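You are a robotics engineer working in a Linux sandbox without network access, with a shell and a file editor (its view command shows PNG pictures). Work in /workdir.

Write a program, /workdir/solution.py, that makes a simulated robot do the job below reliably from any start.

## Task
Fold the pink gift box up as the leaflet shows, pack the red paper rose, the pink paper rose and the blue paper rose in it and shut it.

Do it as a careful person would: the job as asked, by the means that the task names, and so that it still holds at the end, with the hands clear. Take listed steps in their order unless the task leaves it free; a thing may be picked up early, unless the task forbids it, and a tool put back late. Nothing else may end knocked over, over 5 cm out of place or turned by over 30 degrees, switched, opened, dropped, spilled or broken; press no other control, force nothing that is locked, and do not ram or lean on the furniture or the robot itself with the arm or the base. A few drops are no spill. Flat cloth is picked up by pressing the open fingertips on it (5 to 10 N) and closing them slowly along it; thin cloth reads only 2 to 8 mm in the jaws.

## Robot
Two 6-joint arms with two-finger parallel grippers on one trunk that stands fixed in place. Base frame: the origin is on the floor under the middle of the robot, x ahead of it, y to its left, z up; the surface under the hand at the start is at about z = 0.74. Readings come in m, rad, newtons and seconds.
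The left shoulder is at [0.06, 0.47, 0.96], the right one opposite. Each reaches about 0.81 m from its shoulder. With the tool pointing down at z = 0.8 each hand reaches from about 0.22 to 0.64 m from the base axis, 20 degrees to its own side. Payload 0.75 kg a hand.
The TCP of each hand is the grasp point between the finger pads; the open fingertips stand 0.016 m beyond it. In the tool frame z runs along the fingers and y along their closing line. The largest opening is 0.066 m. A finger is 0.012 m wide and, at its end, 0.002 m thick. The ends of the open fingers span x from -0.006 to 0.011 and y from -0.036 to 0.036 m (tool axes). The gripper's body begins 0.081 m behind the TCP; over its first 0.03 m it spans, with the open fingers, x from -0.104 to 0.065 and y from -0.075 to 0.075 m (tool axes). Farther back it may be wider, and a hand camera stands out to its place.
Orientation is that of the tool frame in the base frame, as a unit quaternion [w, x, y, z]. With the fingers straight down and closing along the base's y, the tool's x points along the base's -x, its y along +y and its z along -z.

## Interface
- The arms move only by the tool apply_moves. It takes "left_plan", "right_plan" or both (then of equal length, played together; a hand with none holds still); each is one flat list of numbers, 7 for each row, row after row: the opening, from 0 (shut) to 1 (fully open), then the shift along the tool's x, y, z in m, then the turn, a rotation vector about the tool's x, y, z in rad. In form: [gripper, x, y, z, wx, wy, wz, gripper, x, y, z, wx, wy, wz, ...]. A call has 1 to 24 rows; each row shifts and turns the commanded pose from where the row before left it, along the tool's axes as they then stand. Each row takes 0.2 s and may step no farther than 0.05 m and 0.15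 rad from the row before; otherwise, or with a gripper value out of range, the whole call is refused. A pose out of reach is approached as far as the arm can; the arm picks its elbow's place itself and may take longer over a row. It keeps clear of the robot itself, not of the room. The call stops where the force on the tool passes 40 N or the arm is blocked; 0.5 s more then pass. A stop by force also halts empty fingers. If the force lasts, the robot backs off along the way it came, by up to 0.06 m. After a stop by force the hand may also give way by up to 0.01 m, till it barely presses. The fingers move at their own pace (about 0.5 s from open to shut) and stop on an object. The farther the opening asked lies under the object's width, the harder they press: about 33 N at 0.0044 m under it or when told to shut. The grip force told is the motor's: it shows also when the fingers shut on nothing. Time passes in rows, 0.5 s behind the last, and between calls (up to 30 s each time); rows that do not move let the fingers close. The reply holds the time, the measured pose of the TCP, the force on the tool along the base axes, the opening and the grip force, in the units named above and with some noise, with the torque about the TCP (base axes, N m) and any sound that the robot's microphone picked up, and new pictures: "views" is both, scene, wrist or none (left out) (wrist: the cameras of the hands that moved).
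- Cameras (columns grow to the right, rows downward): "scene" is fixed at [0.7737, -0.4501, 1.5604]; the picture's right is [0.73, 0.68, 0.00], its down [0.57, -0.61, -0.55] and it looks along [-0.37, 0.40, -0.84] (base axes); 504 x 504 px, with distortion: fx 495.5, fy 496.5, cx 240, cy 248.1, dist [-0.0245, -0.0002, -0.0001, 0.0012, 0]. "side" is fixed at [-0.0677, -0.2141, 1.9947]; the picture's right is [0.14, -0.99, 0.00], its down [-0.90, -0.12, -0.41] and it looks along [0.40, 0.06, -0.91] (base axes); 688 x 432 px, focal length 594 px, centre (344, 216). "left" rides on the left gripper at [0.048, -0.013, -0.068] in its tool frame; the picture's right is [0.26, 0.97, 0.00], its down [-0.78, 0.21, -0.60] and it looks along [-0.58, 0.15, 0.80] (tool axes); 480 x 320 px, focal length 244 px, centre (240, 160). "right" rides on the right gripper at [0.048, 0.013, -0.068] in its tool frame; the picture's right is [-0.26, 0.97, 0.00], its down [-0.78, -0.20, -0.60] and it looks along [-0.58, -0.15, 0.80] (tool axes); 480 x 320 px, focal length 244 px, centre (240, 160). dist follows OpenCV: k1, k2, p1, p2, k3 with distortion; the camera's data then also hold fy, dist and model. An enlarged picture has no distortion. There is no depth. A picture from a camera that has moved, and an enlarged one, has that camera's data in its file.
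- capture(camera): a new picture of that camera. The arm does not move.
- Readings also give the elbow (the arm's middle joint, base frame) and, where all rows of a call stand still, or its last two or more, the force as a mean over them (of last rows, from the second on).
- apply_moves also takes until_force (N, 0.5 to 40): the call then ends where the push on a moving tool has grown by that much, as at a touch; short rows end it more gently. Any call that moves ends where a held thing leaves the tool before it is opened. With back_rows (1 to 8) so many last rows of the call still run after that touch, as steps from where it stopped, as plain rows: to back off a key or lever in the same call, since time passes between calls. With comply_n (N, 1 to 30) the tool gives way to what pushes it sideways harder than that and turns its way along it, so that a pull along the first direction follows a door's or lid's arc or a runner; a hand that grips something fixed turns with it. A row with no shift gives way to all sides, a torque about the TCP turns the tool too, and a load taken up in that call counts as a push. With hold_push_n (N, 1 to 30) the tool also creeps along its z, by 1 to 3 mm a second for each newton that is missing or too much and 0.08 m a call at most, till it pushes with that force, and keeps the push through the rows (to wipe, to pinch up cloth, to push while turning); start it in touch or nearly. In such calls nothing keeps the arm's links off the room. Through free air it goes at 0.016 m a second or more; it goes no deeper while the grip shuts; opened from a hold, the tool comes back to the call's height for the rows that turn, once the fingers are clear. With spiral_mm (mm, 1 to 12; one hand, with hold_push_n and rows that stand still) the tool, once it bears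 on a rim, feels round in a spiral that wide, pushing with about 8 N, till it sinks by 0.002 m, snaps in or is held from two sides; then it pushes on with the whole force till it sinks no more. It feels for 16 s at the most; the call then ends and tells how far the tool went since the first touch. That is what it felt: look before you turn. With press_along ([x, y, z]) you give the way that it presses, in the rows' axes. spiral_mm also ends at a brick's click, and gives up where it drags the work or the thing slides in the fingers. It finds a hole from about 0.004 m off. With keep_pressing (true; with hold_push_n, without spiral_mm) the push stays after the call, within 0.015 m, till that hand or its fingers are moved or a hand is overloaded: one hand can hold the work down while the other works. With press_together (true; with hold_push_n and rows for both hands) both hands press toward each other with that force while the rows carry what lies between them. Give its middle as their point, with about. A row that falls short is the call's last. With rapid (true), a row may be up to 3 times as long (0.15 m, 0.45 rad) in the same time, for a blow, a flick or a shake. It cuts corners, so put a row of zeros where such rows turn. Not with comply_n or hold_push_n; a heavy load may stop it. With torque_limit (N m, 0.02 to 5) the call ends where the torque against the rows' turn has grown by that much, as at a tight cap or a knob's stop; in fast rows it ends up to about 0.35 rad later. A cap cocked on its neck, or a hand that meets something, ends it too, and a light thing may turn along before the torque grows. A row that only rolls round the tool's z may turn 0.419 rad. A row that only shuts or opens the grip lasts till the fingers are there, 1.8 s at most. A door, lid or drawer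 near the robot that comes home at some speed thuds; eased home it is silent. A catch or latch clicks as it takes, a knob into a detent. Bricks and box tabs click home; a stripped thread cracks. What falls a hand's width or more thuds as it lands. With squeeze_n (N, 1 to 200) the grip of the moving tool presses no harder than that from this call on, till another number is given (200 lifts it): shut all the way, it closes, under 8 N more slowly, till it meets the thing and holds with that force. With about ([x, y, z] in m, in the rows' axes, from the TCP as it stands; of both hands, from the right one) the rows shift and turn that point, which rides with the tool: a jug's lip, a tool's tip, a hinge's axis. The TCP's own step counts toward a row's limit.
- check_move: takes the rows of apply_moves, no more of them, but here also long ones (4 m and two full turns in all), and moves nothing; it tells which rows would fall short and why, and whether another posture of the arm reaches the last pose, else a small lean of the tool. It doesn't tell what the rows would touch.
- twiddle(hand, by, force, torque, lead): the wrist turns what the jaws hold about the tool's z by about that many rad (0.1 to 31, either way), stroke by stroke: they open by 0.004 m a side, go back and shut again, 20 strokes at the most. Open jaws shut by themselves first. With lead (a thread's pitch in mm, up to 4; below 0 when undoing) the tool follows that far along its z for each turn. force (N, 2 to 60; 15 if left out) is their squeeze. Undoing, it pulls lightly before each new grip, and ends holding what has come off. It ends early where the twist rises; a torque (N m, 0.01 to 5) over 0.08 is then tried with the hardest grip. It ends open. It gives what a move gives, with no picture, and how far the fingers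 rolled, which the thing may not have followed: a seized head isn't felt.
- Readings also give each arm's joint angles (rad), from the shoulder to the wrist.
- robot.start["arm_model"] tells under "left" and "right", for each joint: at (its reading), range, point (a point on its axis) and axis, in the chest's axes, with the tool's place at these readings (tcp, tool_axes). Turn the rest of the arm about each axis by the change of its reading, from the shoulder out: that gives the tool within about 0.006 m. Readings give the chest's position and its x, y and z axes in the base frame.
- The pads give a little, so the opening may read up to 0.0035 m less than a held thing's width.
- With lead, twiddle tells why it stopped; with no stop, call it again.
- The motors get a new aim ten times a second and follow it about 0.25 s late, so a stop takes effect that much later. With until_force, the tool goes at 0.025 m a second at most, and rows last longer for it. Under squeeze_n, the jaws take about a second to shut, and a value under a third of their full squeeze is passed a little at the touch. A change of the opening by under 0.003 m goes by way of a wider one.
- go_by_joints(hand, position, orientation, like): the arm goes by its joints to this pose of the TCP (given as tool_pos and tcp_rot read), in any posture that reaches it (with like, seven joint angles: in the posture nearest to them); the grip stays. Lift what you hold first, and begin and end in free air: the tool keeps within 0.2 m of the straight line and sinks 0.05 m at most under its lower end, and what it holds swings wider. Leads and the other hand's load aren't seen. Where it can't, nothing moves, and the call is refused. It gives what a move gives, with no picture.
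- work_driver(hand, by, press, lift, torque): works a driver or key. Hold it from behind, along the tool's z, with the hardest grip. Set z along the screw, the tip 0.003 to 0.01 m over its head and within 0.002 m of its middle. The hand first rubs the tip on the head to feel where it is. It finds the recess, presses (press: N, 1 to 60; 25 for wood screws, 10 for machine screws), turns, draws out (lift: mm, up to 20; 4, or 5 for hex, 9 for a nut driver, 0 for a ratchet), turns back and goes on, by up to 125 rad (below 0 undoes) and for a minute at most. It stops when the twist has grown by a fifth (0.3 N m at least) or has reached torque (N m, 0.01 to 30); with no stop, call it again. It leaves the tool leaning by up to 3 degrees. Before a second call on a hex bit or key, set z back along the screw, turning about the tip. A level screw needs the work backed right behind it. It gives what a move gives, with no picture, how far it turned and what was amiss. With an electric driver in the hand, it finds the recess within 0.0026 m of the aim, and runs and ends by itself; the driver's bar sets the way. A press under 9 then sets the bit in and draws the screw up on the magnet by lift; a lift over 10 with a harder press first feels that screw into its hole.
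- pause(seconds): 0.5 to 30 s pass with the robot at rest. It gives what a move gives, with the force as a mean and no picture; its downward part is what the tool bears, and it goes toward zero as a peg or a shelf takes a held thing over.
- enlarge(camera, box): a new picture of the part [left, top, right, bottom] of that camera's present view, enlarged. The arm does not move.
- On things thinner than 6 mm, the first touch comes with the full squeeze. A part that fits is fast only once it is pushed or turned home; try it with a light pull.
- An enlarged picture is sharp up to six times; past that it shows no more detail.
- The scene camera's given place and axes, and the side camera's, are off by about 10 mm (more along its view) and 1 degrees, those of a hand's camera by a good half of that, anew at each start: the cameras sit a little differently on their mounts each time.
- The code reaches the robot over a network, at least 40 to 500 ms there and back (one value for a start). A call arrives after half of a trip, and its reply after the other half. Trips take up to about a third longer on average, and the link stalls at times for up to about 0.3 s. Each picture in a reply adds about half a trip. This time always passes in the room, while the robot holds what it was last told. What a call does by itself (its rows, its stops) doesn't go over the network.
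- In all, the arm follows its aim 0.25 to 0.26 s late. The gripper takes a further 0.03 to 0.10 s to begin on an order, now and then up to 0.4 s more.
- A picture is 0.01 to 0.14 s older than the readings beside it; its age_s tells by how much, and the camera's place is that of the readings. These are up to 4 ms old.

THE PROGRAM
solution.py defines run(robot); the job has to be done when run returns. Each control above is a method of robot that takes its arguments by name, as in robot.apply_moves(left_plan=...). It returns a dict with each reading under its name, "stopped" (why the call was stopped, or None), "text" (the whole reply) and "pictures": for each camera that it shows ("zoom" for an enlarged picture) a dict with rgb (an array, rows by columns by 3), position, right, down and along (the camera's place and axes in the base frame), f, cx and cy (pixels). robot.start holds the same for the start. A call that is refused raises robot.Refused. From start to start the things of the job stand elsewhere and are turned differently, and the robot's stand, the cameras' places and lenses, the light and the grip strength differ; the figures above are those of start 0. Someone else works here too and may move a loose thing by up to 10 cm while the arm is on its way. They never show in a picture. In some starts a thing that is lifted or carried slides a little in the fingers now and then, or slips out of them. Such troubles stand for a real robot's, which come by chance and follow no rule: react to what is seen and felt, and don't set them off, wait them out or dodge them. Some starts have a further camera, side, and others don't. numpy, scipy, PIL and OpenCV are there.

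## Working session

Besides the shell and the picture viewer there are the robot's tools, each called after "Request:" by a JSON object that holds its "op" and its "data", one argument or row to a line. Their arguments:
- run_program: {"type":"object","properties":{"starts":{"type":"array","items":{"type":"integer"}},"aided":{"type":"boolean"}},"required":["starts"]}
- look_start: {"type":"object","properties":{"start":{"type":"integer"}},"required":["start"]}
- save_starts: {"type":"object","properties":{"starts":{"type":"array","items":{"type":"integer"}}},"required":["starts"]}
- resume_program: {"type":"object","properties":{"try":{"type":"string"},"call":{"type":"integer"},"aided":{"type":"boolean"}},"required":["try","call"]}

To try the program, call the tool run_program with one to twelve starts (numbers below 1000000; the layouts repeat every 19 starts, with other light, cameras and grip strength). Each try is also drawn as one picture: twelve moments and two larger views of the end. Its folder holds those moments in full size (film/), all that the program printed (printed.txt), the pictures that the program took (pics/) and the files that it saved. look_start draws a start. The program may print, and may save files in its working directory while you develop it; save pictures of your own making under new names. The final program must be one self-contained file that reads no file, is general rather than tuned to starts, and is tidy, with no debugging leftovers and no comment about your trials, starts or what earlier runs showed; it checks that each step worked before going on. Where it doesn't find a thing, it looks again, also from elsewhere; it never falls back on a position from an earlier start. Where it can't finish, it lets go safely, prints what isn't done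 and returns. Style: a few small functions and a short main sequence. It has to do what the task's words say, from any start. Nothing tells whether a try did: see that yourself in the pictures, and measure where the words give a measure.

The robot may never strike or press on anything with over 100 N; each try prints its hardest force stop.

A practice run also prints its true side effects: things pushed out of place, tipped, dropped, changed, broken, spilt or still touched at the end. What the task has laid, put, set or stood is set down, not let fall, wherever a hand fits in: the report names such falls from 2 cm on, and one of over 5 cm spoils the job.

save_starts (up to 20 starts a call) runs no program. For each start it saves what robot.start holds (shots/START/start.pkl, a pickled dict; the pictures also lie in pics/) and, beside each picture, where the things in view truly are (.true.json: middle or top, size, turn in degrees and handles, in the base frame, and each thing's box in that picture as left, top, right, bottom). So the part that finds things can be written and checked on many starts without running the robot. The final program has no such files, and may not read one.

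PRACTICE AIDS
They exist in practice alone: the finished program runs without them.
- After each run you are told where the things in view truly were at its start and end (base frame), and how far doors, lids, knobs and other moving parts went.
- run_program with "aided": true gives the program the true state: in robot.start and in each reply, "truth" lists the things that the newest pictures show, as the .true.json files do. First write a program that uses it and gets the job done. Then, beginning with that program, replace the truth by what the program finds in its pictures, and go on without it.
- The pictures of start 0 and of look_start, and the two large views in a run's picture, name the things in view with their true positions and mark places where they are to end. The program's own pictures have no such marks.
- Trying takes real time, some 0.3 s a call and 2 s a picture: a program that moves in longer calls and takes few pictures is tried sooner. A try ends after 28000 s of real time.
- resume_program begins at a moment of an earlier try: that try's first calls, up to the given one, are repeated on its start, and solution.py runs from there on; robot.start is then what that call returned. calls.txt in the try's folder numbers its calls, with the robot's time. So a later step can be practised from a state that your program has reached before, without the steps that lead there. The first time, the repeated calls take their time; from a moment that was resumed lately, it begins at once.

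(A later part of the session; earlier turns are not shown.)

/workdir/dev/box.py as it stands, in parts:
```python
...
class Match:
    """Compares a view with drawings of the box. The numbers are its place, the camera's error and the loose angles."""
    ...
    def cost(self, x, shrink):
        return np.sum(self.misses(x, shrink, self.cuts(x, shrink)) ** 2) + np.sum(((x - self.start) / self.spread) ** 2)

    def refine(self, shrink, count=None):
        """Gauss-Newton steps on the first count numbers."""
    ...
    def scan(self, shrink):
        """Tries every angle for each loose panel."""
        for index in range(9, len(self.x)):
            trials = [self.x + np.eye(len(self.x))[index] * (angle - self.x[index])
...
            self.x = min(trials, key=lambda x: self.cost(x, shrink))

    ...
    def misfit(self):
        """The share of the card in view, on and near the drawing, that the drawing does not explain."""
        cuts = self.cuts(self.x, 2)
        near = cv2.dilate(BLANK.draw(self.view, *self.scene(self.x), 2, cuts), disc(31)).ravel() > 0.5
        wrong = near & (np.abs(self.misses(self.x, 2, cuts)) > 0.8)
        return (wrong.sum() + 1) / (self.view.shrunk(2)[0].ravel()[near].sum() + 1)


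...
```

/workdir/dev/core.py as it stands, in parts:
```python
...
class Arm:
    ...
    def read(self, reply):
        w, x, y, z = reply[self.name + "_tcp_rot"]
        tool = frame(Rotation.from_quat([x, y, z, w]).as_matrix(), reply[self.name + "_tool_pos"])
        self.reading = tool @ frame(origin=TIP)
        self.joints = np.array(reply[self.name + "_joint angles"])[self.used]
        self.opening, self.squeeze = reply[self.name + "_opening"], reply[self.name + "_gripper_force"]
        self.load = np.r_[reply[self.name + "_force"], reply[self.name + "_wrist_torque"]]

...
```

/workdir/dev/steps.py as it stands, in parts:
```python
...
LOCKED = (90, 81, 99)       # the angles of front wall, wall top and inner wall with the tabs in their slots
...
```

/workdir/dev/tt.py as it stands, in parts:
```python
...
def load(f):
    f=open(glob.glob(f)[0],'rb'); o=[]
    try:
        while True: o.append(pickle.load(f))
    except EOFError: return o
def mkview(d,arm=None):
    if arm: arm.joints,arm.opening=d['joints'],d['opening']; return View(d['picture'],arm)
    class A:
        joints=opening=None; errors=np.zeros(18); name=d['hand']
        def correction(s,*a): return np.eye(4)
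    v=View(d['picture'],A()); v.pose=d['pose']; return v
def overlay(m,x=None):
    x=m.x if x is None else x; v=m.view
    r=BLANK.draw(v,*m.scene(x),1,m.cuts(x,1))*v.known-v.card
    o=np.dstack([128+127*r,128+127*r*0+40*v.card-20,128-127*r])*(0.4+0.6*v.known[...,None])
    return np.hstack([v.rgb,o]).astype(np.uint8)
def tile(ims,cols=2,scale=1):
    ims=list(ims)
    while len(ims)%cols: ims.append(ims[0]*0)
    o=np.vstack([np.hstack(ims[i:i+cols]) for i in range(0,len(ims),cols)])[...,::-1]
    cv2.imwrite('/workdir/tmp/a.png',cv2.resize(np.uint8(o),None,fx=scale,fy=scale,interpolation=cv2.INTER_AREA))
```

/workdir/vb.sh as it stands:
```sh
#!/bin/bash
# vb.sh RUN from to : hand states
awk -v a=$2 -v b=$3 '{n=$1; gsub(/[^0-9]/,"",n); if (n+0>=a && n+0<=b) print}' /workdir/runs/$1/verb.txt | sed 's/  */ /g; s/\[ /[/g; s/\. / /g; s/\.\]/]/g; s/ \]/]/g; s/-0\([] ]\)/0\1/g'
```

```bash
cd /workdir && for s in 7 8 14; do echo "--- $s"; sed -n '/front |/,$p' runs/070_start$s/log.txt | cut -c1-200; done
```

```text
--- 7
== [562] 1049s front | Fs=89 Ns=90 FF=87 NF=87 FB=87 NB=87 [331. -54.   1.]
[566] see#66 l mf0.1 at [336. -55.   1.] err [ 4.9 -1.2  0.2] iw=1/-0
[591] see#67 l mf0.1 at [336. -59.   1.] err [ 3.3 -1.1 -0.4] iw=1/-0
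[614] see#68 l mf0.1 at [341. -65.   1.] err [ 5.7 -0.5  0.1] iw=4/3
[634] see#69 r mf0.2 at [333. -51.  -0.] err [ 6.  -0.  -0.2] 
[657] see#70 l mf0.1 at [332. -55.  -0.] err [ 4.9 -2.1 -0. ] iw=6/6
[681] see#71 l mf0.1 at [337. -61.   1.] err [ 6.2 -0.1  0.1] iw=11/10
[701] see#72 l mf0.1 at [338. -76.   1.] err [ 4.7 -1.1 -0.3] iw=14/12
[705] see#73 l mf0.1 at [339. -76.   1.] err [ 5.5 -1.  -0. ] fw=3/-0 wt=-3/4 iw=13/12
   call 713 STOPPED stopped in row 6 (right hand): the force on the tool passed its limit at 40 N 
[726] see#74 r mf0.1 at [334. -52.   0.] err [5.  1.6 0.4] 
[735] see#75 l mf0.1 at [338. -53.   1.] err [ 7.7 -1.   0.7] fw=3/0 wt=5/4 iw=6/12
[750] see#76 l mf0.2 at [333. -51.   1.] err [ 3.8 -1.2  0.6] fw=42/43 wt=-2/3 iw=47/40
   call 799 SOUND ['heard: click, click']
[812] see#77 l mf0.1 at [334. -52.   1.] err [4.6 0.4 0.8] fw=89/90 wt=42/78 iw=78/101
== [812] 1518s far wing | Fs=90 Ns=91 FF=90 NF=90 FB=86 NB=84 fw=90 wt=78 iw=101 [329. -52.   0.]
[816] see#78 r mf0.1 at [332. -54.   1.] err [ 3.2 -1.7  1. ] Fw=1/0
[836] see#79 r mf0.1 at [377. -27.   0.] err [4.6 0.5 0.2] 
[856] see#80 r mf0.1 at [372. -31.  -2.] err [ 2.5 -0.9  0.7] Fw=24/23
[870] see#81 r mf0.2 at [363. -29.  -6.] err [ 4.3 -1.1  0.6] Fw=62/59
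[890] see#82 r mf0.1 at [377. -24.  -4.] err [5.  3.  0.8] 
[903] see#83 r mf0.1 at [371. -29.  -4.] err [ 2.4 -1.6  0.9] Fw=90/89
== [903] 1706s near wing | Fs=90 Ns=91 FF=90 NF=90 FB=86 NB=84 fw=90 wt=78 iw=101 Fw=89 [369. -27.  -5.]
[907] see#84 r mf0.1 at [373. -28.  -4.] err [ 4.2 -1.   0.5] Nw=-0/1
   call 919 STOPPED stopped in row 4 (right hand): the force on the tool passed its limit at 40 N 
[925] see#85 r mf0.1 at [374. -26.  -4.] err [4.4 0.6 0.5] Nw=-0/0
[942] see#86 r mf0.1 at [372. -29.  -5.] err [ 3.2 -0.5  0.4] Nw=1/0
[959] see#87 r mf0.1 at [372. -27.  -5.] err [4.2 0.9 0.4] Nw=2/0
[978] see#88 r mf0.1 at [373. -27.  -5.] err [ 4.9 -0.3  0.1] Nw=11/12
[999] see#89 r mf0.1 at [376. -30.  -3.] err [ 3.7 -2.1  0.2] 
[1013] see#90 r mf0.1 at [377. -27.  -3.] err [ 4.  -0.4  0.1] Nw=45/42
[1026] see#91 r mf0.1 at [378. -26.  -3.] err [ 4.  -0.3  0.1] Nw=92/90
== [1026] 1920s flap | Fs=90 Ns=91 FF=90 NF=90 FB=86 NB=84 fw=90 wt=78 iw=101 Fw=89 Nw=90 [374. -26.  -3.]
[1030] see#92 r mf0.1 at [377. -27.  -3.] err [ 3.4 -0.8  0.2] fl=-2/1
[1051] see#93 r mf0.1 at [378. -27.  -3.] err [ 2.8 -0.2 -0.1] fl=38/35
[1064] see#94 r mf0.1 at [378. -29.  -3.] err [ 3.2 -1.5 -0.1] fl=65/63
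== [1064] 1978s back wall | Fs=90 Ns=91 FF=90 NF=90 FB=86 NB=84 fw=90 wt=78 iw=101 Fw=89 Nw=90 fl=63 [375. -27.  -3.]
[1082] see#95 r mf0.1 at [323. -43.  -2.] err [6.7 0.9 0.6] 
[1100] see#96 r mf0.1 at [308. -46.  -1.] err [ 4.6  1.1 -0.2] 
[1110] see#97 r mf0.1 at [308. -50.  -1.] err [ 3.7 -0.9 -0.2] fl=65/62
[1122] see#98 r mf0.2 at [309. -48.   0.] err [3.4 0.5 0.3] bw=13/12 lid=14/15
[1134] see#99 r mf0.2 at [310. -48.   0.] err [ 4.1 -0.   0.2] bw=10/10 lid=12/12
[1146] see#100 r mf0.2 at [308. -48.   0.] err [2.9 0.4 0.3] bw=11/10 lid=13/14
EXC Failed('the back wall does not stay up') [('raise_back_wall', 1487)]
== [1146] 2144s FAILED | Fs=90 Ns=90 FF=90 NF=90 FB=86 NB=86 fw=90 wt=78 iw=101 bw=10 lid=14 Fw=89 Nw=90 fl=63 [305. -48.   0.]
--- 8
== [594] 1201s front | Fs=87 Ns=90 FF=87 NF=88 FB=88 NB=88 [341. -56.   1.]
[598] see#68 l mf0.1 at [341. -55.   1.] err [-0.3  1.3  0.1] iw=-0/-0
[622] see#69 l mf0.1 at [341. -57.   1.] err [-0.9  0.8  0.6] iw=1/0
[645] see#70 l mf0.1 at [340. -59.  -0.] err [0.1 1.7 0.8] iw=6/6
[668] see#71 l mf0.1 at [340. -60.  -1.] err [-1.   2.7  0.2] iw=10/13
[685] see#72 l mf0.1 at [342. -68.  -1.] err [0.2 2.8 0.4] iw=13/14
[689] see#73 l mf0.1 at [343. -69.  -1.] err [1.3 1.6 0.4] fw=1/-0 wt=-0/1 iw=13/14
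   call 696 STOPPED stopped in row 6 (right hand): the force on the tool passed its limit at 40 N 
[711] see#74 r mf0.1 at [335. -52.   0.] err [-0.5  3.1  0.1] 
[720] see#75 l mf0.1 at [337. -50.   0.] err [0.3 2.7 0.3] fw=1/0 wt=1/1 iw=11/14
[735] see#76 l mf0.2 at [335. -49.   1.] err [-1.7  2.   0.6] fw=40/41 wt=8/-0 iw=41/48
   call 756 SOUND ['heard: click, click']
[769] see#77 l mf0.1 at [337. -47.   1.] err [-0.3  3.   0.9] fw=89/89 wt=64/92 iw=83/87
== [769] 1561s far wing | Fs=90 Ns=92 FF=90 NF=90 FB=87 NB=87 fw=89 wt=92 iw=87 [337. -50.   0.]
[773] see#78 r mf0.1 at [335. -47.   1.] err [-1.9  3.   1. ] iw=99/87 Fw=1/0
   call 780 STOPPED stopped in row 8 (right hand): the force on the tool passed its limit at 40 N 
[795] see#79 r mf0.1 at [374. -17.  -1.] err [1.5 5.9 0.1] iw=99/87
[811] see#80 r mf0.1 at [366. -21.  -1.] err [-3.3  2.9  0.6] iw=99/87 Fw=1/1
[830] see#81 r mf0.1 at [361. -23.  -3.] err [-3.8  2.   0.3] iw=99/87 Fw=14/14
[850] see#82 r mf0.1 at [380. -25.  -1.] err [1.  4.8 0.7] iw=99/87
[864] see#83 r mf0.1 at [372. -30.  -4.] err [-3.5  2.3  0.3] iw=99/87 Fw=39/40
[877] see#84 r mf0.1 at [363. -26. -10.] err [-3.   2.7  0.2] iw=99/87 Fw=60/59
   call 884 STOPPED stopped in row 7 (right hand): the force on the tool passed its limit at 40 N 
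[899] see#85 r mf0.1 at [369. -18. -10.] err [0.4 4.  0.2] 
[918] see#86 r mf0.1 at [377. -27.  -4.] err [0.3 5.5 0.2] 
[931] see#87 r mf0.1 at [372. -29.  -3.] err [-1.8  2.7  0.5] Fw=93/91
== [931] 1913s near wing | Fs=90 Ns=92 FF=90 NF=90 FB=87 NB=87 fw=89 wt=92 iw=87 Fw=91 [374. -32.  -4.]
[935] see#88 r mf0.1 at [373. -30.  -4.] err [-1.1  2.1  0.3] Nw=2/1
   call 949 STOPPED stopped in row 2 (right hand): the force on the tool passed its limit at 40 N 
[956] see#89 r mf0.1 at [372. -28.  -3.] err [-0.9  2.7  0.7] Nw=22/21
[970] see#90 r mf0.1 at [376. -28.  -3.] err [-0.4  1.2  0.1] Nw=88/86
== [970] 1990s flap | Fs=90 Ns=92 FF=90 NF=90 FB=87 NB=87 fw=89 wt=92 iw=87 Fw=91 Nw=86 [376. -29.  -3.]
[974] see#91 r mf0.1 at [376. -28.  -3.] err [-0.3  0.8  0.1] fl=-1/1
[993] see#92 r mf0.1 at [376. -24.  -3.] err [-1.6  1.8  0.1] fl=9/12
[1007] see#93 r mf0.1 at [377. -22.  -3.] err [-2.1  2.5  0.9] fl=35/34
[1020] see#94 r mf0.1 at [381. -18.  -3.] err [-1.1  3.2  1. ] fl=58/57
== [1020] 2077s back wall | Fs=89 Ns=92 FF=90 NF=90 FB=86 NB=87 fw=89 wt=92 iw=87 Fw=91 Nw=86 fl=57 [382. -21.  -4.]
   call 1028 STOPPED stopped in row 7 (left hand): the force on the tool passed its limit at 40 N 
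[1043] see#95 r mf0.1 at [323. -41.  -1.] err [1.7 3.4 0.2] 
[1060] see#96 r mf0.1 at [305. -49.  -0.] err [0.4 3.1 0.6] 
[1070] see#97 r mf0.1 at [304. -51.  -0.] err [-1.2  2.4  0.9] fl=59/57
[1082] see#98 r mf0.2 at [306. -51.  -0.] err [1.1 1.6 0.6] bw=19/20 lid=0/-1
[1094] see#99 r mf0.2 at [306. -51.  -0.] err [1.1 2.1 0.7] bw=22/22 lid=-0/-1
[1106] see#100 r mf0.2 at [305. -50.  -0.] err [-0.2  2.7 -0.2] bw=21/22 lid=1/-1
EXC Failed('the back wall does not stay up') [('raise_back_wall', 1487)]
== [1106] 2260s FAILED | Fs=89 Ns=92 FF=90 NF=90 FB=87 NB=88 fw=89 wt=92 iw=88 bw=22 Fw=91 Nw=86 fl=57 [305. -53.   0.]
--- 14
== [572] 1186s front | Fs=87 Ns=90 FF=87 NF=88 FB=87 NB=88 [327. -52.   0.]
[576] see#67 l mf0.1 at [332. -50.   1.] err [4.6 1.8 0.7] iw=1/-0
[603] see#68 l mf0.1 at [329. -53.   1.] err [4.1 1.3 0.1] iw=4/2
[627] see#69 l mf0.1 at [332. -68.   1.] err [5.5 1.1 0.1] iw=9/10
[647] see#70 r mf0.1 at [333. -52.   0.] err [5.  3.5 0.5] 
[665] see#71 l mf0.1 at [334. -56.   0.] err [4.9 1.2 0.1] iw=12/12
[669] see#72 l mf0.1 at [335. -56.  -0.] err [ 5.5  0.5 -0.2] fw=0/-0 wt=2/2 iw=10/12
[679] see#73 l mf0.2 at [336. -55.   0.] err [5.  1.3 0.2] fw=0/0 wt=2/2 iw=8/12
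[694] see#74 l mf0.2 at [334. -55.   1.] err [ 3.8  1.3 -0.1] fw=40/41 wt=5/3 iw=42/42
   call 710 SOUND ['heard: click, click']
[724] see#75 l mf1.3 at [332. -52.   1.] err [2.3 1.6 0.1] fw=88/89 wt=45/81 iw=68/98
== [724] 1510s far wing | Fs=89 Ns=92 FF=90 NF=90 FB=87 NB=82 fw=89 wt=81 iw=98 [330. -54.   1.]
[728] see#76 r mf0.1 at [333. -54.   1.] err [2.7 0.5 0. ] Fw=-0/1
[748] see#77 r mf0.1 at [377. -27.  -0.] err [8.1 3.4 0.6] 
[767] see#78 r mf0.1 at [368. -30.  -1.] err [2.4 2.  0. ] Fw=17/15
[781] see#79 r mf0.1 at [362. -30.  -6.] err [3.3 1.1 0.4] Fw=60/59
[801] see#80 r mf0.1 at [384. -28.  -3.] err [ 6.3  0.9 -0. ] 
[814] see#81 r mf0.1 at [379. -28.  -2.] err [3.5 0.7 0. ] Fw=90/88
== [814] 1714s near wing | Fs=89 Ns=92 FF=90 NF=90 FB=87 NB=82 fw=89 wt=81 iw=98 Fw=88 [375. -29.  -2.]
[818] see#82 r mf0.1 at [381. -28.  -2.] err [ 5.8  0.8 -0.4] Nw=0/1
[837] see#83 r mf0.1 at [380. -28.  -2.] err [ 4.5  0.9 -0.4] Nw=13/13
   call 844 STOPPED stopped in row 12 (right hand): the force on the tool passed its limit at 48 N 
[852] see#84 r mf0.1 at [385. -28.  -2.] err [ 5.3 -0.7 -0.2] Nw=37/36
[865] see#85 r mf0.1 at [390. -24.  -2.] err [ 7.1  1.3 -0.1] Nw=89/88
== [865] 1825s flap | Fs=89 Ns=92 FF=90 NF=90 FB=87 NB=82 fw=89 wt=81 iw=98 Fw=88 Nw=88 [383. -25.  -2.]
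[869] see#86 r mf0.1 at [387. -24.  -2.] err [ 3.6  0.6 -0. ] fl=-3/1
[890] see#87 r mf0.1 at [390. -15.  -2.] err [ 4.3 -0.8 -0.3] fl=29/30
[911] see#88 r mf0.1 at [380. -26.  -1.] err [ 6.2  3.4 -0.2] 
[924] see#89 r mf0.1 at [380. -27.  -1.] err [ 4.9 -0.2 -0.1] fl=61/59
== [924] 1937s back wall | Fs=89 Ns=92 FF=90 NF=90 FB=86 NB=82 fw=89 wt=81 iw=98 Fw=88 Nw=88 fl=59 [375. -27.  -1.]
[944] see#90 r mf0.1 at [322. -39.  -2.] err [7.3 2.6 0. ] 
[962] see#91 r mf0.1 at [309. -49.  -1.] err [ 5.2  1.9 -0.3] 
[972] see#92 r mf0.1 at [309. -55.  -1.] err [ 3.3 -0.7  0. ] fl=61/59
[984] see#93 r mf0.2 at [311. -53.  -0.] err [4.3 1.7 0.5] bw=14/14 lid=11/10
[996] see#94 r mf0.2 at [312. -53.  -0.] err [5.  1.8 0.5] bw=12/12 lid=8/9
[1008] see#95 r mf0.2 at [312. -53.  -0.] err [3.9 1.5 0.6] bw=11/10 lid=7/8
EXC Failed('the back wall does not stay up') [('raise_back_wall', 1487)]
== [1008] 2117s FAILED | Fs=89 Ns=90 FF=90 NF=90 FB=86 NB=86 fw=89 wt=81 iw=98 bw=10 lid=8 Fw=88 Nw=88 fl=59 [308. -55.  -1.]
```

```bash
cd /workdir && ./vb.sh 070_start7 1096 1122 | cut -c1-200; echo; ./vb.sh 070_start8 1070 1082 | cut -c1-200; echo;  ./vb.sh 070_start14 972 984 | cut -c1-200; grep -n "lift_lid" -A22 dev/fold_062.py | head -60; cat dev/e27.py
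```

```text
>[1102] hold [30]
[1103] l:[-0.6 -28.5 230.7] m[-1 2 -10] F[-3 6 -1] op0.1,18N | [303 -47 -1]
[1104] l:[-2.5 -28.7 47.4] m[-2 1 -3] F[0 -1 3] op0.1,18N | [303 -47 -1]
[1105] l:[0 -28.2 6.6] m[0 2 -2] F[-3 5 2] op0.1,18N | [303 -47 -1]
[1106] l:[2.9 -32.1 4.3] m[3 -2 1] F[1 1 13] op0.1,18N | [304 -49 -1]
>[1110] lift_lid []
[1111] r:[-0.9 -284.7 170.1] m[-1 -1 -1] F[-3 0 -1] op22.2,0N | [304 -49 -1]
[1112] r:[-3.1 -282.4 49.3] m[-3 1 1] F[1 1 2] op22.2,0N | [304 -49 -1]
[1113] r:[-2.9 -273.8 19.2] m[-3 -2 -1] F[-3 -1 2] op22.2,0N | [304 -49 -1]
[1114] r:[-1.3 -270.7 19.6] m[-1 1 -1] F[-9 -5 12] op1.7,23N | fl=65 [304 -49 -1]
[1115] r:[3.8 -137.8 183.2] m[4 5 -5] F[-5 -7 0] op1.7,23N | NB=86 bw=36 fl=41 [306 -48 0]
[1116] w r:[4.1 -136.5 183.6] m[4 6 -4] F[-4 -6 0] op1.7,24N | [306 -48 0]
[1117] r:[5.8 -216.5 132.7] m[6 6 -2] F[3 5 -2] op29.9,0N | bw=12 fl=61 [306 -48 0]
[1118] r:[6.4 -209.8 170.6] m[6 3 -3] F[0 0 -4] op29.9,0N | [306 -48 0]
>[1122] lift_lid []

>[1070] lift_lid []
[1071] r:[-1 -287.8 166.4] m[-1 0 -2] F[-4 0 0] op21.3,0N | [305 -53 -1]
[1072] r:[-2.3 -286 46.6] m[-2 2 1] F[1 0 1] op21.3,0N | [305 -53 -1]
[1073] r:[0.5 -274.8 19.8] m[1 -1 1] F[-2 -1 3] op21.3,0N | [305 -53 -1]
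[1074] r:[1.2 -273.8 19.3] m[1 0 0] F[-1 -1 4] op1.9,33N | fl=60 [305 -53 -1]
[1075] r:[2 -146.9 186.6] m[2 -3 -3] F[-5 -7 2] op1.9,33N | NB=88 bw=54 lid=14 fl=48 [305 -53 -1]
[1076] w r:[2.5 -145.7 187.3] m[3 -1 -2] F[-3 -5 2] op1.9,33N | [305 -53 -1]
[1077] r:[4.4 -224.7 136.7] m[4 0 1] F[4 3 -1] op29.7,0N | bw=20 fl=57 [305 -53 -1]
[1078] r:[4.3 -220.2 175.1] m[4 -1 0] F[1 1 -2] op29.7,0N | [305 -53 -1]
>[1082] lift_lid []

>[972] lift_lid []
[973] r:[0.8 -285.3 167.2] m[1 1 -2] F[-4 0 0] op21.3,0N | [306 -54 -1]
[974] r:[-0.6 -285.8 47.2] m[-1 0 1] F[1 0 3] op21.3,0N | [306 -54 -1]
[975] r:[-1.6 -274.6 21] m[-2 -2 1] F[-2 -1 2] op21.3,0N | [306 -54 -1]
[976] r:[-0.1 -272.1 21.2] m[0 1 2] F[-11 -9 24] op1.7,33N | fl=62 [306 -54 -1]
[977] r:[0.9 -143.8 185.8] m[1 0 -3] F[-7 -6 2] op1.6,33N | Ns=90 NB=86 bw=42 fl=45 [307 -55 -1]
[978] w r:[2 -142.7 186.2] m[2 1 -2] F[-3 -5 2] op1.6,33N | [307 -55 -1]
[979] r:[2.3 -223.1 135.5] m[2 1 0] F[4 4 0] op29.8,0N | bw=14 fl=60 [307 -55 -1]
[980] r:[2.1 -217.6 172.4] m[2 -1 -2] F[1 1 -3] op29.8,0N | [307 -55 -1]
>[984] lift_lid []
242:def lift_lid(rig, box, flap, st):
243-    def pinching(wall, opening=0):
244-        grip = lid_point(wall, 0, 142.7 + min(wall, 20) / 10, 0) + 21 * heading(180 - wall - flap)
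245-        return hand_pose(box, (0, *grip), (0, min(wall + flap - 88, 24))), opening / 66, NO_PUSH
246-    rig.hop("right", pinching(0)[0] @ frame(origin=(0, 0, -0.03)), grip=0.33)
247-    rig.fly("right", pinching(0)[0])
248-    rig.move({"right": [pinching(0)]}); st('pinch')
249-    rig.follow("right", [pinching(wall) for wall in range(5, 66, 5)]); st('65')
250-    rig.wait(4)
251-    rig.follow("right", [pinching(wall) for wall in (56, 48, 40)] + [pinching(37, 30)])
252-    pose = rig.arms["right"].goal
253-    rig.go("right", pose @ frame(origin=(0, 0, -0.04))); st('off')
254-
255-def pushing_lid(box, wall, lid, overlap, off=0):
256-    """The shut fingers push from behind; their tips reach this far down from the lid's far end."""
257-    slope = wall + lid
258-    lean = np.interp(slope, [25, 90], [-48, -35])
259-    tip = lid_point(wall, lid, 142.7, 2.5 + off) + overlap * heading(-max(slope, 111 + lean))
260-    return hand_pose(box, (0, *tip), (0, lean)), 0, NO_PUSH
261-
262-def push_lid(rig, box, wall, lid, end, st):
263-    """Pushes the back wall upright and the lid to the angle end. The fingers slide up the lid, so that the wall yields first."""
264-    first = pushing_lid(box, wall, lid, 32)[0]
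def run(robot):
    rig,ex=restore(robot,BLOB); T=rig.robot.truth
    state(rig,truebox(rig),'start','left','right')
    box=truebox(rig); flap=T['lid flap']['now']
    def st(t):
        zoom(rig,'scene',carry(box,[0,-.01,.07]),0.16); rig.wait(.5); state(rig,box,t,'left','right')
    def sr(t): state(rig,box,t,'right')
    hold(rig,'left',box,(0,-30),30); rig.wait(.5); state(rig,box,'held','left'); box=truebox(rig); mark(rig,'held')
    lift_lid(rig,box,flap,sr); mark(rig,'lifted')
    push_lid(rig,box,T['back wall']['now'],T['lid']['now'],0,sr); rig.wait(5)
    rig.move({'right':[pushing_lid(box,s,6,18) for s in (80,70,60,48)]+[pushing_lid(box,45,3,18,20)]}); sr('back')
    let_go(rig,'left'); mark(rig,'wall up')
    box=truebox(rig); flap=T['lid flap']['now']
    def at(h): return hand_pose(box,(45,73,h),(0,38),90)
    rig.hop('left',at(70),.09); rig.fly('left',at(53)); rig.move({'left':[(at(47),0,NO_PUSH),(at(47),0,pressing(24)-np.r_[box[:3,1]*3,0,0,0])]}); state(rig,box,'top','left'); box=truebox(rig); mark(rig,'top held')
    push_lid(rig,box,T['back wall']['now'],T['lid']['now'],60,sr)
    st('150'); mark(rig,'150')
    box=truebox(rig); tuck_flap(rig,box,flap,st)
    rig.wait(20); st('later')
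```

```bash
cd /workdir && cat dev/box.py && sed -n '/^def observe/,$p' dev/cal.py
```

```text
# ---------------------------------------------------------------- the box
# Its frame: origin under the middle of the base, Y toward the front wall, X toward the "far" side. Lengths in mm.

def mirrored(half):
    return half + [(-x, y) for x, y in half[::-1]]


# name: (parent, middle of its crease, direction away from the crease in degrees, outline on the flat blank)
PANELS = {
    "base": (None, (0, 0), 0, mirrored([(71.5, 76.5), (71.5, -76.5)])),
    "front wall": ("base", (0, 76.5), 90, mirrored([(72.7, 119.7), (72.7, 76.5)])),
    "wall top": ("front wall", (0, 119.7), 90, mirrored([(69, 126.4), (69, 119.7)])),
    "inner wall": ("wall top", (0, 126.4), 90,
                   mirrored([(22, 166.9), (23.3, 169.6), (55, 169.6), (56.6, 166.9), (66, 166.9), (69, 126.4)])),
    "back wall": ("base", (0, -76.5), -90, mirrored([(72, -76.5), (72, -120)])),
    "lid": ("back wall", (0, -120), -90, mirrored([(68, -120), (68, -262.7)])),
    "flap": ("lid", (0, -262.7), -90, mirrored([(62, -262.7), (50.5, -296.9)])),
}
SIDES = {"far": 1, "near": -1}
for side, sign in SIDES.items():
    for name, parent, (x, y), outward, outline in (
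            ("side", "base", (71.5, 0), 90 - 90 * sign, [(71.5, 73.3), (114.7, 73.3), (114.7, -73.3), (71.5, -73.3)]),
            ("front ear", side + " side", (93, 73.3), 90, [(74.7, 73.3), (74.7, 128.6), (102.7, 128.6), (112.6, 108.7), (112.6, 73.3)]),
            ("back ear", side + " side", (93, -73.3), -90, [(75, -73.3), (75, -123.3), (102.6, -123.3), (112.8, -103.5), (112.8, -73.3)]),
            ("wing", "lid", (68, -203), 90 - 90 * sign,
             [(68, -126), (74, -127.2), (84.3, -134.7), (94, -147.2), (102.4, -164.6), (102.4, -242.3), (68, -255.5)])):
        PANELS[f"{side} {name}"] = parent, (sign * x, y), outward, [(sign * x, y) for x, y in outline]
CARD = 2.5
WALLS, FRONT, LID = ("far side", "near side"), ("front wall", "wall top", "inner wall"), ("back wall", "lid")
EARS = tuple(name for name in PANELS if name.endswith("ear"))


def panel_frames(angles):
    """For each panel, the frame that takes it from the flat blank to its place (m)."""
    frames = {None: np.eye(4)}
    for name, (parent, point, outward, _) in PANELS.items():
        axis = np.r_[heading(outward - 90), 0]
        frames[name] = frames[parent] @ pivot(np.r_[point, CARD / 2] * MM, axis * np.radians(angles[name]))
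    return np.array([frames[name] for name in PANELS])


class Blank:
    """The card's faces and cut edges, to draw them as a camera would see them."""

    def __init__(self):
        outlines = [np.array(panel[3], float) for panel in PANELS.values()]
        self.map = np.full((600, 240), -1, np.int16)
        for index, outline in enumerate(outlines):
            cv2.fillPoly(self.map, [np.int32(8 * (outline + [120, 300]))], index, shift=3)
        self.faces = [(index, np.c_[outline, np.full(len(outline), z)] * MM)
                      for index, outline in enumerate(outlines) for z in (0, CARD)]
        cuts = []
        for index, outline in enumerate(outlines):
            for start, end in zip(outline, np.roll(outline, -1, 0)):
                out = unit(end - start)[::-1] * [1, -1] * np.sign(cv2.contourArea(np.float32(outline), True))
                stops = np.linspace(start, end, int(np.linalg.norm(end - start) / 10) + 2)
                cuts += [(index, np.array([[*a, 0], [*b, 0], [*b, CARD], [*a, CARD]]) * MM, [*out, 0])
                         for a, b in zip(stops, stops[1:]) if self.panel_at(((a + b) / 2 + 1.2 * out) * MM) < 0]
        self.owners, self.cuts, self.normals = map(np.array, zip(*cuts))

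    def panel_at(self, points):
        column, row = np.moveaxis(np.clip(np.rint(points[..., :2] / MM) + [120, 300], 0, [239, 599]).astype(int), -1, 0)
        return self.map[row, column]

    def placed_cuts(self, frames):
        return self.cuts @ frames[self.owners, :3, :3].transpose(0, 2, 1) + frames[self.owners, None, :3, 3]

    def cuts_in_sight(self, frames, eye):
        middles = self.placed_cuts(frames).mean(axis=1)
        seen = np.einsum("nij,nj,ni->n", frames[self.owners, :3, :3], self.normals, eye - middles) > 0
        for index, panel in enumerate(frames):
            start, ends = (carry(inverse(panel), points) - [0, 0, CARD / 2 * MM] for points in (eye, middles))
            share = start[2] / (start[2] - ends[:, 2] + 1e-9)
            seen &= ~((0 < share) & (share < 0.985) & (self.panel_at(start + share[:, None] * (ends - start)) == index))
        return seen

    def draw(self, view, camera, frames, shrink, cuts=None):
        """1 where the camera sees the card's pink faces. The camera's pose is in the box's frame."""
        fine = 3 if shrink == 1 else 4
        height, width = np.array(view.card.shape) // shrink
        canvas = np.zeros((height * fine, width * fine), np.uint8)

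        def pixels(points):
            return np.int32(np.clip((view.project(points, camera) + 0.5) * fine / shrink - 0.5, -9000, 9000) * 16)
        corners = pixels(np.concatenate([carry(frames[index], face) for index, face in self.faces]))
        for face in np.split(corners, np.cumsum([len(face) for _, face in self.faces])[:-1]):
            cv2.fillPoly(canvas, [face], 200, shift=4)
        for cut in pixels(self.placed_cuts(frames)[cuts]) if cuts is not None else ():
            cv2.fillConvexPoly(canvas, cut, 50, shift=4)
        return cv2.resize(canvas, (width, height), interpolation=cv2.INTER_AREA).astype(np.float32) / 200


BLANK = Blank()


class Match:
    """Compares a view with drawings of the box. The numbers are its place, the camera's error and the loose angles."""

    def __init__(self, view, place, angles, loose=(), play=(0.004, 0.0015)):
        self.view, self.angles, self.loose = view, angles, loose
        self.start = np.r_[place, np.zeros(6), [angles[name] for name in loose]]
        self.x = self.start.copy()
        self.spread = np.r_[0.1, 0.1, 1, np.repeat(play, 3), np.full(len(loose), 20)]
        levers = [{"back wall": 190, "lid": 140, "front wall": 70}.get(name, 40) for name in loose]
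        self.steps = 0.5 * np.r_[MM, MM, 1 / 150, np.full(3, 1 / 250), MM, MM, 2 * MM, np.degrees(1) / np.array(levers)]

    def found(self, x=None):
        return {**self.angles, **dict(zip(self.loose, (self.x if x is None else x)[9:]))}

    def scene(self, x):
        return inverse(planar(*x[:3])) @ self.view.pose @ twist(x[3:9]), panel_frames(self.found(x))

    def cuts(self, x, shrink):
        camera, frames = self.scene(x)
        return BLANK.cuts_in_sight(frames, camera[:3, 3]) if shrink <= 2 else None

    def misses(self, x, shrink, cuts):
        card, known = self.view.shrunk(shrink)
        drawn = BLANK.draw(self.view, *self.scene(x), shrink, cuts)
        return cv2.GaussianBlur(drawn * known - card, (0, 0), 1.1).ravel() * shrink

    def cost(self, x, shrink):
        return np.sum(self.misses(x, shrink, self.cuts(x, shrink)) ** 2) + np.sum(((x - self.start) / self.spread) ** 2)

    def refine(self, shrink, count=None):
        """Gauss-Newton steps on the first count numbers."""
        steps = np.diag(self.steps * shrink)[:count]
        for _ in range(8):
            cuts = self.cuts(self.x, shrink)
            slope = np.array([self.misses(self.x + step, shrink, cuts) - self.misses(self.x - step, shrink, cuts) for step in steps]) / 2
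            weights = steps / self.spread
            self.information = slope @ slope.T
            change = np.linalg.solve(self.information + weights @ weights.T,
                                     slope @ self.misses(self.x, shrink, cuts) + weights @ ((self.x - self.start) / self.spread))
            self.x = min((self.x - size * change @ steps for size in (0, 0.5, 1, 2, 4)), key=lambda x: self.cost(x, shrink))
            if np.abs(change).max() < 0.3:
                break

    def scan(self, shrink):
        """Tries every angle for each loose panel."""
        for index in range(9, len(self.x)):
            trials = [self.x + np.eye(len(self.x))[index] * (angle - self.x[index])
                      for angle in np.r_[self.x[index], np.arange(-50 if "ear" in self.loose[index - 9] else -10, 130, 5 * shrink * self.steps[index])]]
            self.x = min(trials, key=lambda x: self.cost(x, shrink))

    def search(self):
        """Tries places all over the table and keeps the best."""
        places = product(np.arange(0.22, 0.56, 0.04), np.arange(-0.34, 0.1, 0.04), np.radians(np.arange(-180, 180, 18)))
        results = []
        for self.x in sorted((np.r_[place, self.start[3:]] for place in places), key=lambda x: self.cost(x, 16))[:6]:
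            self.refine(16, 3)
            self.refine(8, 3)
            results.append(self.x)
        self.x = min(results, key=lambda x: self.cost(x, 8))
        return self

    def solve(self, finest=1):
        for shrink in (16, 8):
            self.refine(shrink, 3)
        for shrink in (4, 2):
            self.scan(shrink)
            self.refine(shrink)
        if finest == 1:
            self.refine(1)
        return self

    def misfit(self):
        """The share of the card in view, on and near the drawing, that the drawing does not explain."""
        cuts = self.cuts(self.x, 2)
        near = cv2.dilate(BLANK.draw(self.view, *self.scene(self.x), 2, cuts), disc(31)).ravel() > 0.5
        wrong = near & (np.abs(self.misses(self.x, 2, cuts)) > 0.8)
        return (wrong.sum() + 1) / (self.view.shrunk(2)[0].ravel()[near].sum() + 1)


class Box:
    """What is known of the box: its place on the table (x, y, turn) and the angles of its creases."""

    def __init__(self, place):
        self.place, self.angles = place, dict.fromkeys(PANELS, 0.0)

    @property
    def pose(self):
        return planar(*self.place)

    def points(self, place=None, raised=()):
        """Points all over the card, as it is or as it would be at another place with these panels raised."""
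        flat = np.argwhere(BLANK.map[::8, ::8] >= 0)[:, ::-1] * 8 - [120, 300]
        frames = panel_frames({**self.angles, **dict.fromkeys(raised, 90)})[BLANK.panel_at(flat * MM)]
        points = np.einsum("nij,nj->ni", frames[:, :3, :2], flat * MM) + frames[:, :3, 3]
        return carry(self.pose if place is None else planar(*place), points)
def observe(rig, box, hand, point, loose=(), distance=270, guesses=()):
    """Updates the box's place and the angles of the loose panels, for which there may be several guesses.

    Where the picture fits none, it looks again from elsewhere."""
    starts = [box.angles] + [{**box.angles, **dict(zip(loose, guess))} for guess in guesses]
    matches = []
    for farther, forward, aside in ((0, 0, 12), (60, 8, 25), (130, -10, 15)):
        try:
            view = rig.look(hand, carry(box.pose, np.r_[point, 0] * MM), distance + farther, (forward, aside * HANDS[hand]))
        except Failed:
            continue
        match = min((Match(view, box.place, angles, loose).solve() for angles in starts), key=lambda match: match.cost(match.x, 1))
        if match.misfit() > 0.03:
            match.search().solve()
        if match.misfit() > 0.005:
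            more = [name for name, angle in box.angles.items() if abs(angle) > 4 and name not in loose]
            match = Match(view, match.x[:3], match.found(), [*loose, *more]).solve()
        matches.append(match)
        if match.misfit() < 0.005:
            break
    match = min(matches, key=Match.misfit, default=None)
    if match is None or match.misfit() > 0.025:
        raise Failed("the box does not look as expected")
    box.place, box.angles = match.x[:3], match.found()
    return match.view
```

```bash
cd /workdir && cat tmp/ov.py dev/tt.py; python3 tmp/ov.py 070_start3 72 75
```

```text
exec(open('/workdir/dev/tt.py').read())
L=load(f'/workdir/runs/{sys.argv[1]}*/looks.pkl'); ims=[]
for i in map(int,sys.argv[2:]):
    d=L[i]; v=mkview(d); ang={**dict.fromkeys(PANELS,0.),**{k:(0 if np.isnan(a) else a) for k,a in d['angles'].items()}}
    m=Match(v,d['box'],ang,[],(.004,.0015)).solve(); print(i,round(m.misfit()*1e3,1),round(m.cost(m.x,1)),(m.x[:3]-d['box'])*U); ims.append(overlay(m))
tile(ims,2,.6)
"""offline tests"""
import pickle,glob,time,sys
for p in open('/workdir/dev/PARTS').read().split(): exec(open('/workdir/'+p).read())
np.set_printoptions(precision=1,suppress=True,linewidth=200)
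U=np.array([1e3,1e3,57.3])
def load(f):
    f=open(glob.glob(f)[0],'rb'); o=[]
    try:
        while True: o.append(pickle.load(f))
    except EOFError: return o
def mkview(d,arm=None):
    if arm: arm.joints,arm.opening=d['joints'],d['opening']; return View(d['picture'],arm)
    class A:
        joints=opening=None; errors=np.zeros(18); name=d['hand']
        def correction(s,*a): return np.eye(4)
    v=View(d['picture'],A()); v.pose=d['pose']; return v
def overlay(m,x=None):
    x=m.x if x is None else x; v=m.view
    r=BLANK.draw(v,*m.scene(x),1,m.cuts(x,1))*v.known-v.card
    o=np.dstack([128+127*r,128+127*r*0+40*v.card-20,128-127*r])*(0.4+0.6*v.known[...,None])
    return np.hstack([v.rgb,o]).astype(np.uint8)
def tile(ims,cols=2,scale=1):
    ims=list(ims)
    while len(ims)%cols: ims.append(ims[0]*0)
    o=np.vstack([np.hstack(ims[i:i+cols]) for i in range(0,len(ims),cols)])[...,::-1]
    cv2.imwrite('/workdir/tmp/a.png',cv2.resize(np.uint8(o),None,fx=scale,fy=scale,interpolation=cv2.INTER_AREA))
72 0.2 29 [ 9.7 -1.8 -0.8]
75 0.4 15 [ 8.9 -1.1 -2. ]
```

```bash
cd /workdir && cat > tmp/t6.py <<'E'
exec(open('/workdir/dev/tt.py').read())
L=load(f'/workdir/runs/070_start3/looks.pkl')
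d=L[72]; v=mkview(d); p,a=d['guess']; print(p*U,d['box']*U,{k:round(x) for k,x in a.items() if x},{k:round(x) for k,x in d['angles'].items() if abs(x)>2})
for g in (None,LOCKED,(52,40,75)):
    an={**a,**dict(zip(FRONT,g))} if g else a
    m=Match(v,p,an,FRONT)
    def sh(t): print(t,m.x[:3]*U,m.x[9:],round(m.cost(m.x,1)),round(m.misfit()*1e3,1))
    sh('start')
    for s in (16,8): m.refine(s,3); sh(s)
    for s in (4,2): m.scan(s); sh('scan'); m.refine(s); sh(s)
    m.refine(1); sh(1)
    if g==LOCKED: ims=[overlay(m,m.start),overlay(m)]
tile(ims,1,1)
E
python3 tmp/t6.py
```

```text
[335.9 -52.4  -1.9] [324. -46.  -1.] {'front wall': 39, 'wall top': 8, 'inner wall': 41, 'far side': 90, 'far front ear': 88, 'far back ear': 89, 'near side': 92, 'near front ear': 89, 'near back ear': 88} {'far side': 90, 'near side': 92, 'far front ear': 90, 'near front ear': 90, 'far back ear': 86, 'near back ear': 87, 'front wall': 89, 'wall top': 82, 'inner wall': 97}
start [335.9 -52.4  -1.9] [39.   8.1 41. ] 1415 81.8
16 [327.1 -86.8   3. ] [39.   8.1 41. ] 445 25.3
8 [329.3 -90.3   2.3] [39.   8.1 41. ] 462 26.9
scan [329.3 -90.3   2.3] [39.   8.1 47.3] 414 24.2
4 [332.7 -95.1   3.4] [27.7 16.8 51.3] 382 20.1
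scan [332.7 -95.1   3.4] [14.6 18.6 51.3] 316 16.3
2 [338.9 -94.4   1.4] [ 39.8 -20.2  55.1] 270 10.1
1 [336.6 -96.4   1.7] [ 44.7 -25.7  52.3] 262 9.2
start [335.9 -52.4  -1.9] [90. 81. 99.] 156 4.8
16 [324.5 -52.    2.5] [90. 81. 99.] 127 7.6
8 [324.5 -52.    2.5] [90. 81. 99.] 127 7.6
scan [324.5 -52.    2.5] [90. 81. 99.] 127 7.6
4 [330.6 -56.8  -0.7] [81.  79.7 98.1] 174 6.2
scan [330.6 -56.8  -0.7] [ 88.2  79.7 126.1] 128 4.9
2 [330.6 -56.8  -0.7] [ 88.2  79.7 126.1] 128 4.9
1 [330.6 -56.8  -0.7] [ 88.2  79.7 126.1] 128 4.9
start [335.9 -52.4  -1.9] [52. 40. 75.] 550 26.7
16 [327.5 -75.4   2.1] [52. 40. 75.] 185 9.2
8 [330.7 -78.    1.3] [52. 40. 75.] 157 8.7
scan [330.7 -78.    1.3] [52. 33. 75.] 158 8.7
4 [331.1 -64.2  -0.5] [71.4 39.  73.2] 96 3.9
scan [331.1 -64.2  -0.5] [71.4 47.3 73.2] 95 3.4
2 [331.1 -64.2  -0.5] [71.4 47.3 73.2] 95 3.4
1 [333.9 -65.2  -0.7] [70.5 43.4 71. ] 78 2.1
```

View /workdir/tmp/a.png

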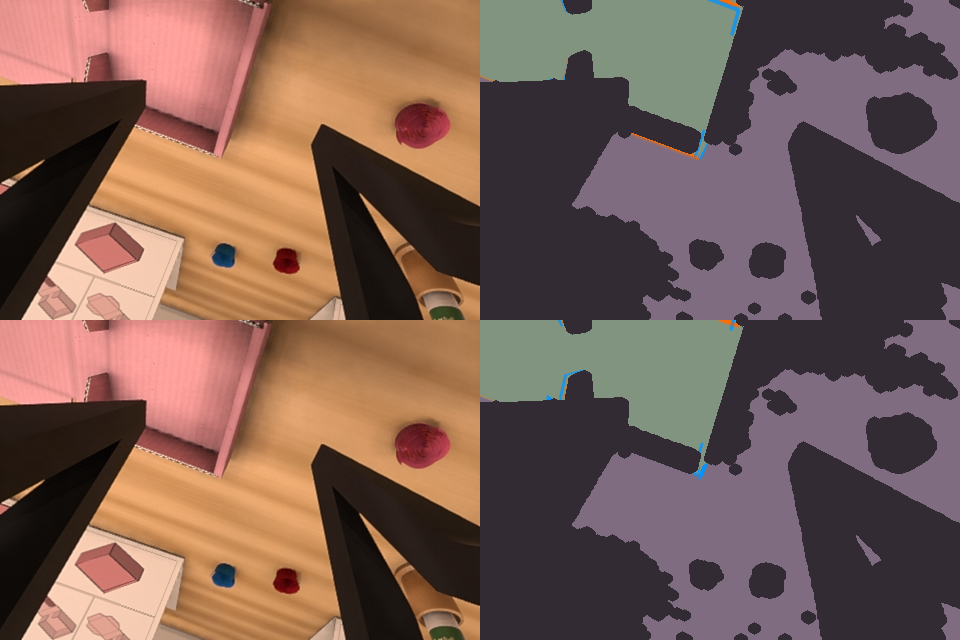

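```bash
cd /workdir && cat dev/vision.py; ./vb.sh 070_start1 285 292 | cut -c1-200;  ./vb.sh 070_start1 136 158 | cut -c1-220
```

```text
# ---------------------------------------------------------------- pictures

def disc(size):
    return cv2.getStructuringElement(cv2.MORPH_ELLIPSE, (size, size))


def thick(mask, size):
    """The parts of a mask that are at least this wide."""
    return cv2.morphologyEx(np.uint8(mask), cv2.MORPH_OPEN, disc(size))


class View:
    """A picture from a hand's camera."""

    def __init__(self, picture, arm):
        self.picture, self.arm, self.joints, self.opening = picture, arm, arm.joints, arm.opening
        self.rgb = picture["rgb"].astype(np.float32)
        self.given = camera_frame(picture)
        self.place()
        red, green, blue = np.moveaxis(cv2.GaussianBlur(self.rgb, (0, 0), 0.5), 2, 0)
        total = red + green + blue + 30
        self.pink, self.warm = (red + blue - 2 * green) / total, (red - blue) / total
        self.brightness, self.redness = np.maximum(red, np.maximum(green, blue)), red + blue - 2 * green
        self.sort_pixels()

    def sort_pixels(self):
        """Marks the table, the card, and where it is known which of the two shows."""
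        lit = self.brightness > 75
        self.table = lit & (self.warm > 0.08) & (self.warm < 0.32) & (self.pink < 0.02) & (self.pink > -0.12)
        card = lit & (self.pink > 0.05) & (self.pink < 0.3) & (self.warm > -0.04) & (self.warm < 0.2)
        _, patches, sizes, _ = cv2.connectedComponentsWithStats(thick(card, 5))
        other = cv2.dilate(thick(~self.table & ~card, 7) | (sizes[patches, cv2.CC_STAT_AREA] < 900), disc(7))
        _, parts = cv2.connectedComponents(1 - other)
        on_table = np.bincount(parts.ravel(), thick(self.table, 5).ravel()) > 100
        self.known = np.float32(on_table[parts] & (other == 0))
        low, high = (np.median(np.r_[self.pink[mask & (self.known > 0)], usual]) for mask, usual in ((self.table, -0.03), (card, 0.12)))
        self.card = np.float32(np.clip((self.pink - low) / (high - low) * 1.2 - 0.1, 0, 1)) * self.known
        self.small = {}

    def shrunk(self, shrink):
        if shrink not in self.small:
            size = tuple(np.array(self.card.shape[::-1]) // shrink)
            self.small[shrink] = [cv2.resize(image, size, interpolation=cv2.INTER_AREA) for image in (self.card, self.known)]
        return self.small[shrink]

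    def place(self, errors=None):
        """Sets the hand camera's true pose from what is known of its arm's errors."""
        errors = self.arm.errors if errors is None else errors
        self.pose = self.arm.correction(self.joints, errors) @ self.given @ twist(errors[12:])
        return self.pose

    def misses(self, points, found, normals, pose=None):
        return ((self.project(points, pose) - found) * normals).sum(axis=1)

    def project(self, points, pose=None):
        local = carry(inverse(self.pose if pose is None else pose), points)
        flat = local[..., :2] / np.maximum(local[..., 2:], 1e-3)
        lens = self.picture
        if "dist" in lens:
            k1, k2, p1, p2 = lens["dist"][:4]
            x, y = np.clip(flat[..., 0], -1.5, 1.5), np.clip(flat[..., 1], -1.5, 1.5)
            r2 = x * x + y * y
            flat = flat * (1 + k1 * r2 + k2 * r2 * r2)[..., None] + np.stack(
                [2 * p1 * x * y + p2 * (r2 + 2 * x * x), p1 * (r2 + 2 * y * y) + 2 * p2 * x * y], -1)
        return flat * [lens["f"], lens.get("fy", lens["f"])] + [lens["cx"] - 0.5, lens["cy"] - 0.5]

    def normals(self, points, along, inside, pose=None):
        """Pixels of points on edges, and the edges' outward normals in the picture."""
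        pixels = self.project(points, pose)
        tangent = unit(self.project(points + along * 1e-4, pose) - pixels)
        normal = np.c_[tangent[:, 1], -tangent[:, 0]]
        side = np.sign(((pixels - self.project(inside, pose)) * normal).sum(axis=1))
        return pixels, normal * side[:, None]


def sample(image, pixels, outside=np.nan, order=1):
    return map_coordinates(image, [pixels[..., 1], pixels[..., 0]], order=order, cval=outside)


def find_steps(image, pixels, normals, reach, blocked=None):
    """Where the image falls most steeply along each normal, and by how much."""
    offsets = np.arange(-reach - 2, reach + 2.01, 0.5)
    line = pixels[:, None] + normals[:, None] * offsets[None, :, None]
    values = sample(image, line)
    fall = np.nan_to_num(values[:, :-6] - values[:, 6:])
    if blocked is not None:
        fall *= sample(blocked, line[:, 3:-3], 1, 0) == 0
    index, best = np.arange(len(pixels)), fall[:, 1:-1].argmax(axis=1) + 1
    before, peak, after = (fall[index, best + k] for k in (-1, 0, 1))
    fine = 0.5 * np.clip(0.5 * (before - after) / (before - 2 * peak + after - 1e-6), -1, 1)
    return pixels + normals * (offsets[3:-3][best] + fine)[:, None], peak * (np.minimum(before, after) > 0)
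[285] r:[63.6 -0.2 51.6] m[4 0 -1] F[-5 -6 0] op66.1,0N | [339 -93 -3]
>[289] drag []
[290] l:[-2.4 25.3 228.9] m[-2 0 -10] F[-7 9 -3] op0.1,25N | [339 -93 -3]
[291] l:[11.9 -0.7 166.3] m[0 0 0] F[0 -1 3] op0.1,0N | [339 -93 -3]
>[136] drag []
[137] l:[-1 24.6 231.4] m[-1 0 -9] F[2 -2 2] op0.0,26N | [354 -61 -9]
[138] l:[-2.6 27.2 59.1] m[-3 2 4] F[0 -1 2] op0.0,26N | [354 -61 -9]
[139] l:[-0.3 27.2 7] m[0 2 -2] F[-4 5 2] op0.0,25N | [354 -61 -9]
[140] r:[2.1 -164.5 229.5] m[2 1 4] F[4 3 1] op0.0,26N | [354 -61 -9]
[141] r:[0.4 -166.7 54.5] m[0 -2 0] F[0 1 2] op0.0,26N | [354 -61 -9]
[142] r:[-1.8 -164.6 8.8] m[-2 0 0] F[1 0 2] op0.0,25N | [354 -61 -9]
[143] l:[14.4 3.9 5.3] m[0 0 0] F[6 -5 2] op0.0,26N r:[36.7 -181.1 6.6] m[0 0 0] F[1 0 1] op0.0,0N | [369 -83 -4]
[144] l:[14.9 3.8 5] m[6 1 2] F[4 -1 12] op0.0,26N r:[37.7 -181.3 5.4] m[-1 3 3] F[-14 -3 26] op0.0,0N | [369 -83 -4]
[145] l:[13.1 4.7 5.4] m[11 2 3] F[11 -7 9] op0.0,26N r:[37.6 -181.3 5.5] m[-3 6 3] F[-10 0 28] op0.0,0N | [369 -83 -4]
[146] l:[10.9 5.5 5.3] m[13 4 3] F[12 -7 10] op0.0,26N r:[37.5 -181.2 5.6] m[-4 9 3] F[-5 8 26] op0.0,0N | [369 -83 -4]
[147] l:[10.8 5.4 5.1] m[16 7 3] F[8 -2 9] op0.0,25N r:[37.4 -181.4 5.5] m[-6 12 3] F[-6 13 24] op0.0,0N | [369 -83 -4]
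[148] l:[12 4.5 73.2] m[4 1 -2] F[1 0 -3] op0.0,25N r:[35.7 -182.9 70.1] m[-3 2 -5] F[1 0 -3] op0.0,0N | [369 -83 -4]
[150] l:[-114.3 344.4 247.6] m[2 -3 8] F[5 -2 2] op65.6,0N | [369 -83 -4]
[152] l:[-118.4 349 238.5] m[-2 1 -1] F[-1 0 1] op65.6,0N | [369 -83 -4]
```

```bash
cd /workdir && cat > tmp/t7.py <<'E'
exec(open('/workdir/dev/tt.py').read())
ims=[]
for run,i in (('070_start3',72),('070_start14',75),('070_start7',98),('070_start8',98),('070_start1',45),('070_start0',27)):
    d=load(f'/workdir/runs/{run}/looks.pkl')[i]; v=mkview(d)
    H=np.histogram2d(v.pink[v.brightness>45],v.warm[v.brightness>45],bins=(160,200),range=((-.2,.6),(-.3,.7)))[0][::-1]
    h=cv2.applyColorMap(np.uint8(np.clip(np.log1p(H)*40,0,255)),cv2.COLORMAP_INFERNO)[...,::-1]; h=cv2.resize(h,(400,320),interpolation=0).copy()
    def P(w,p): return int((w+.3)*400),int((.6-p)*400)
    cv2.rectangle(h,P(.08,.02),P(.32,-.12),(0,255,0)); cv2.rectangle(h,P(-.04,.3),P(.2,.05),(0,255,255))
    k=v.rgb*(0.35+0.65*v.known[...,None])
    ims.append(np.hstack([k,h]))
tile(ims,2,.8)
E
python3 tmp/t7.py
```

```text
(no output)
```

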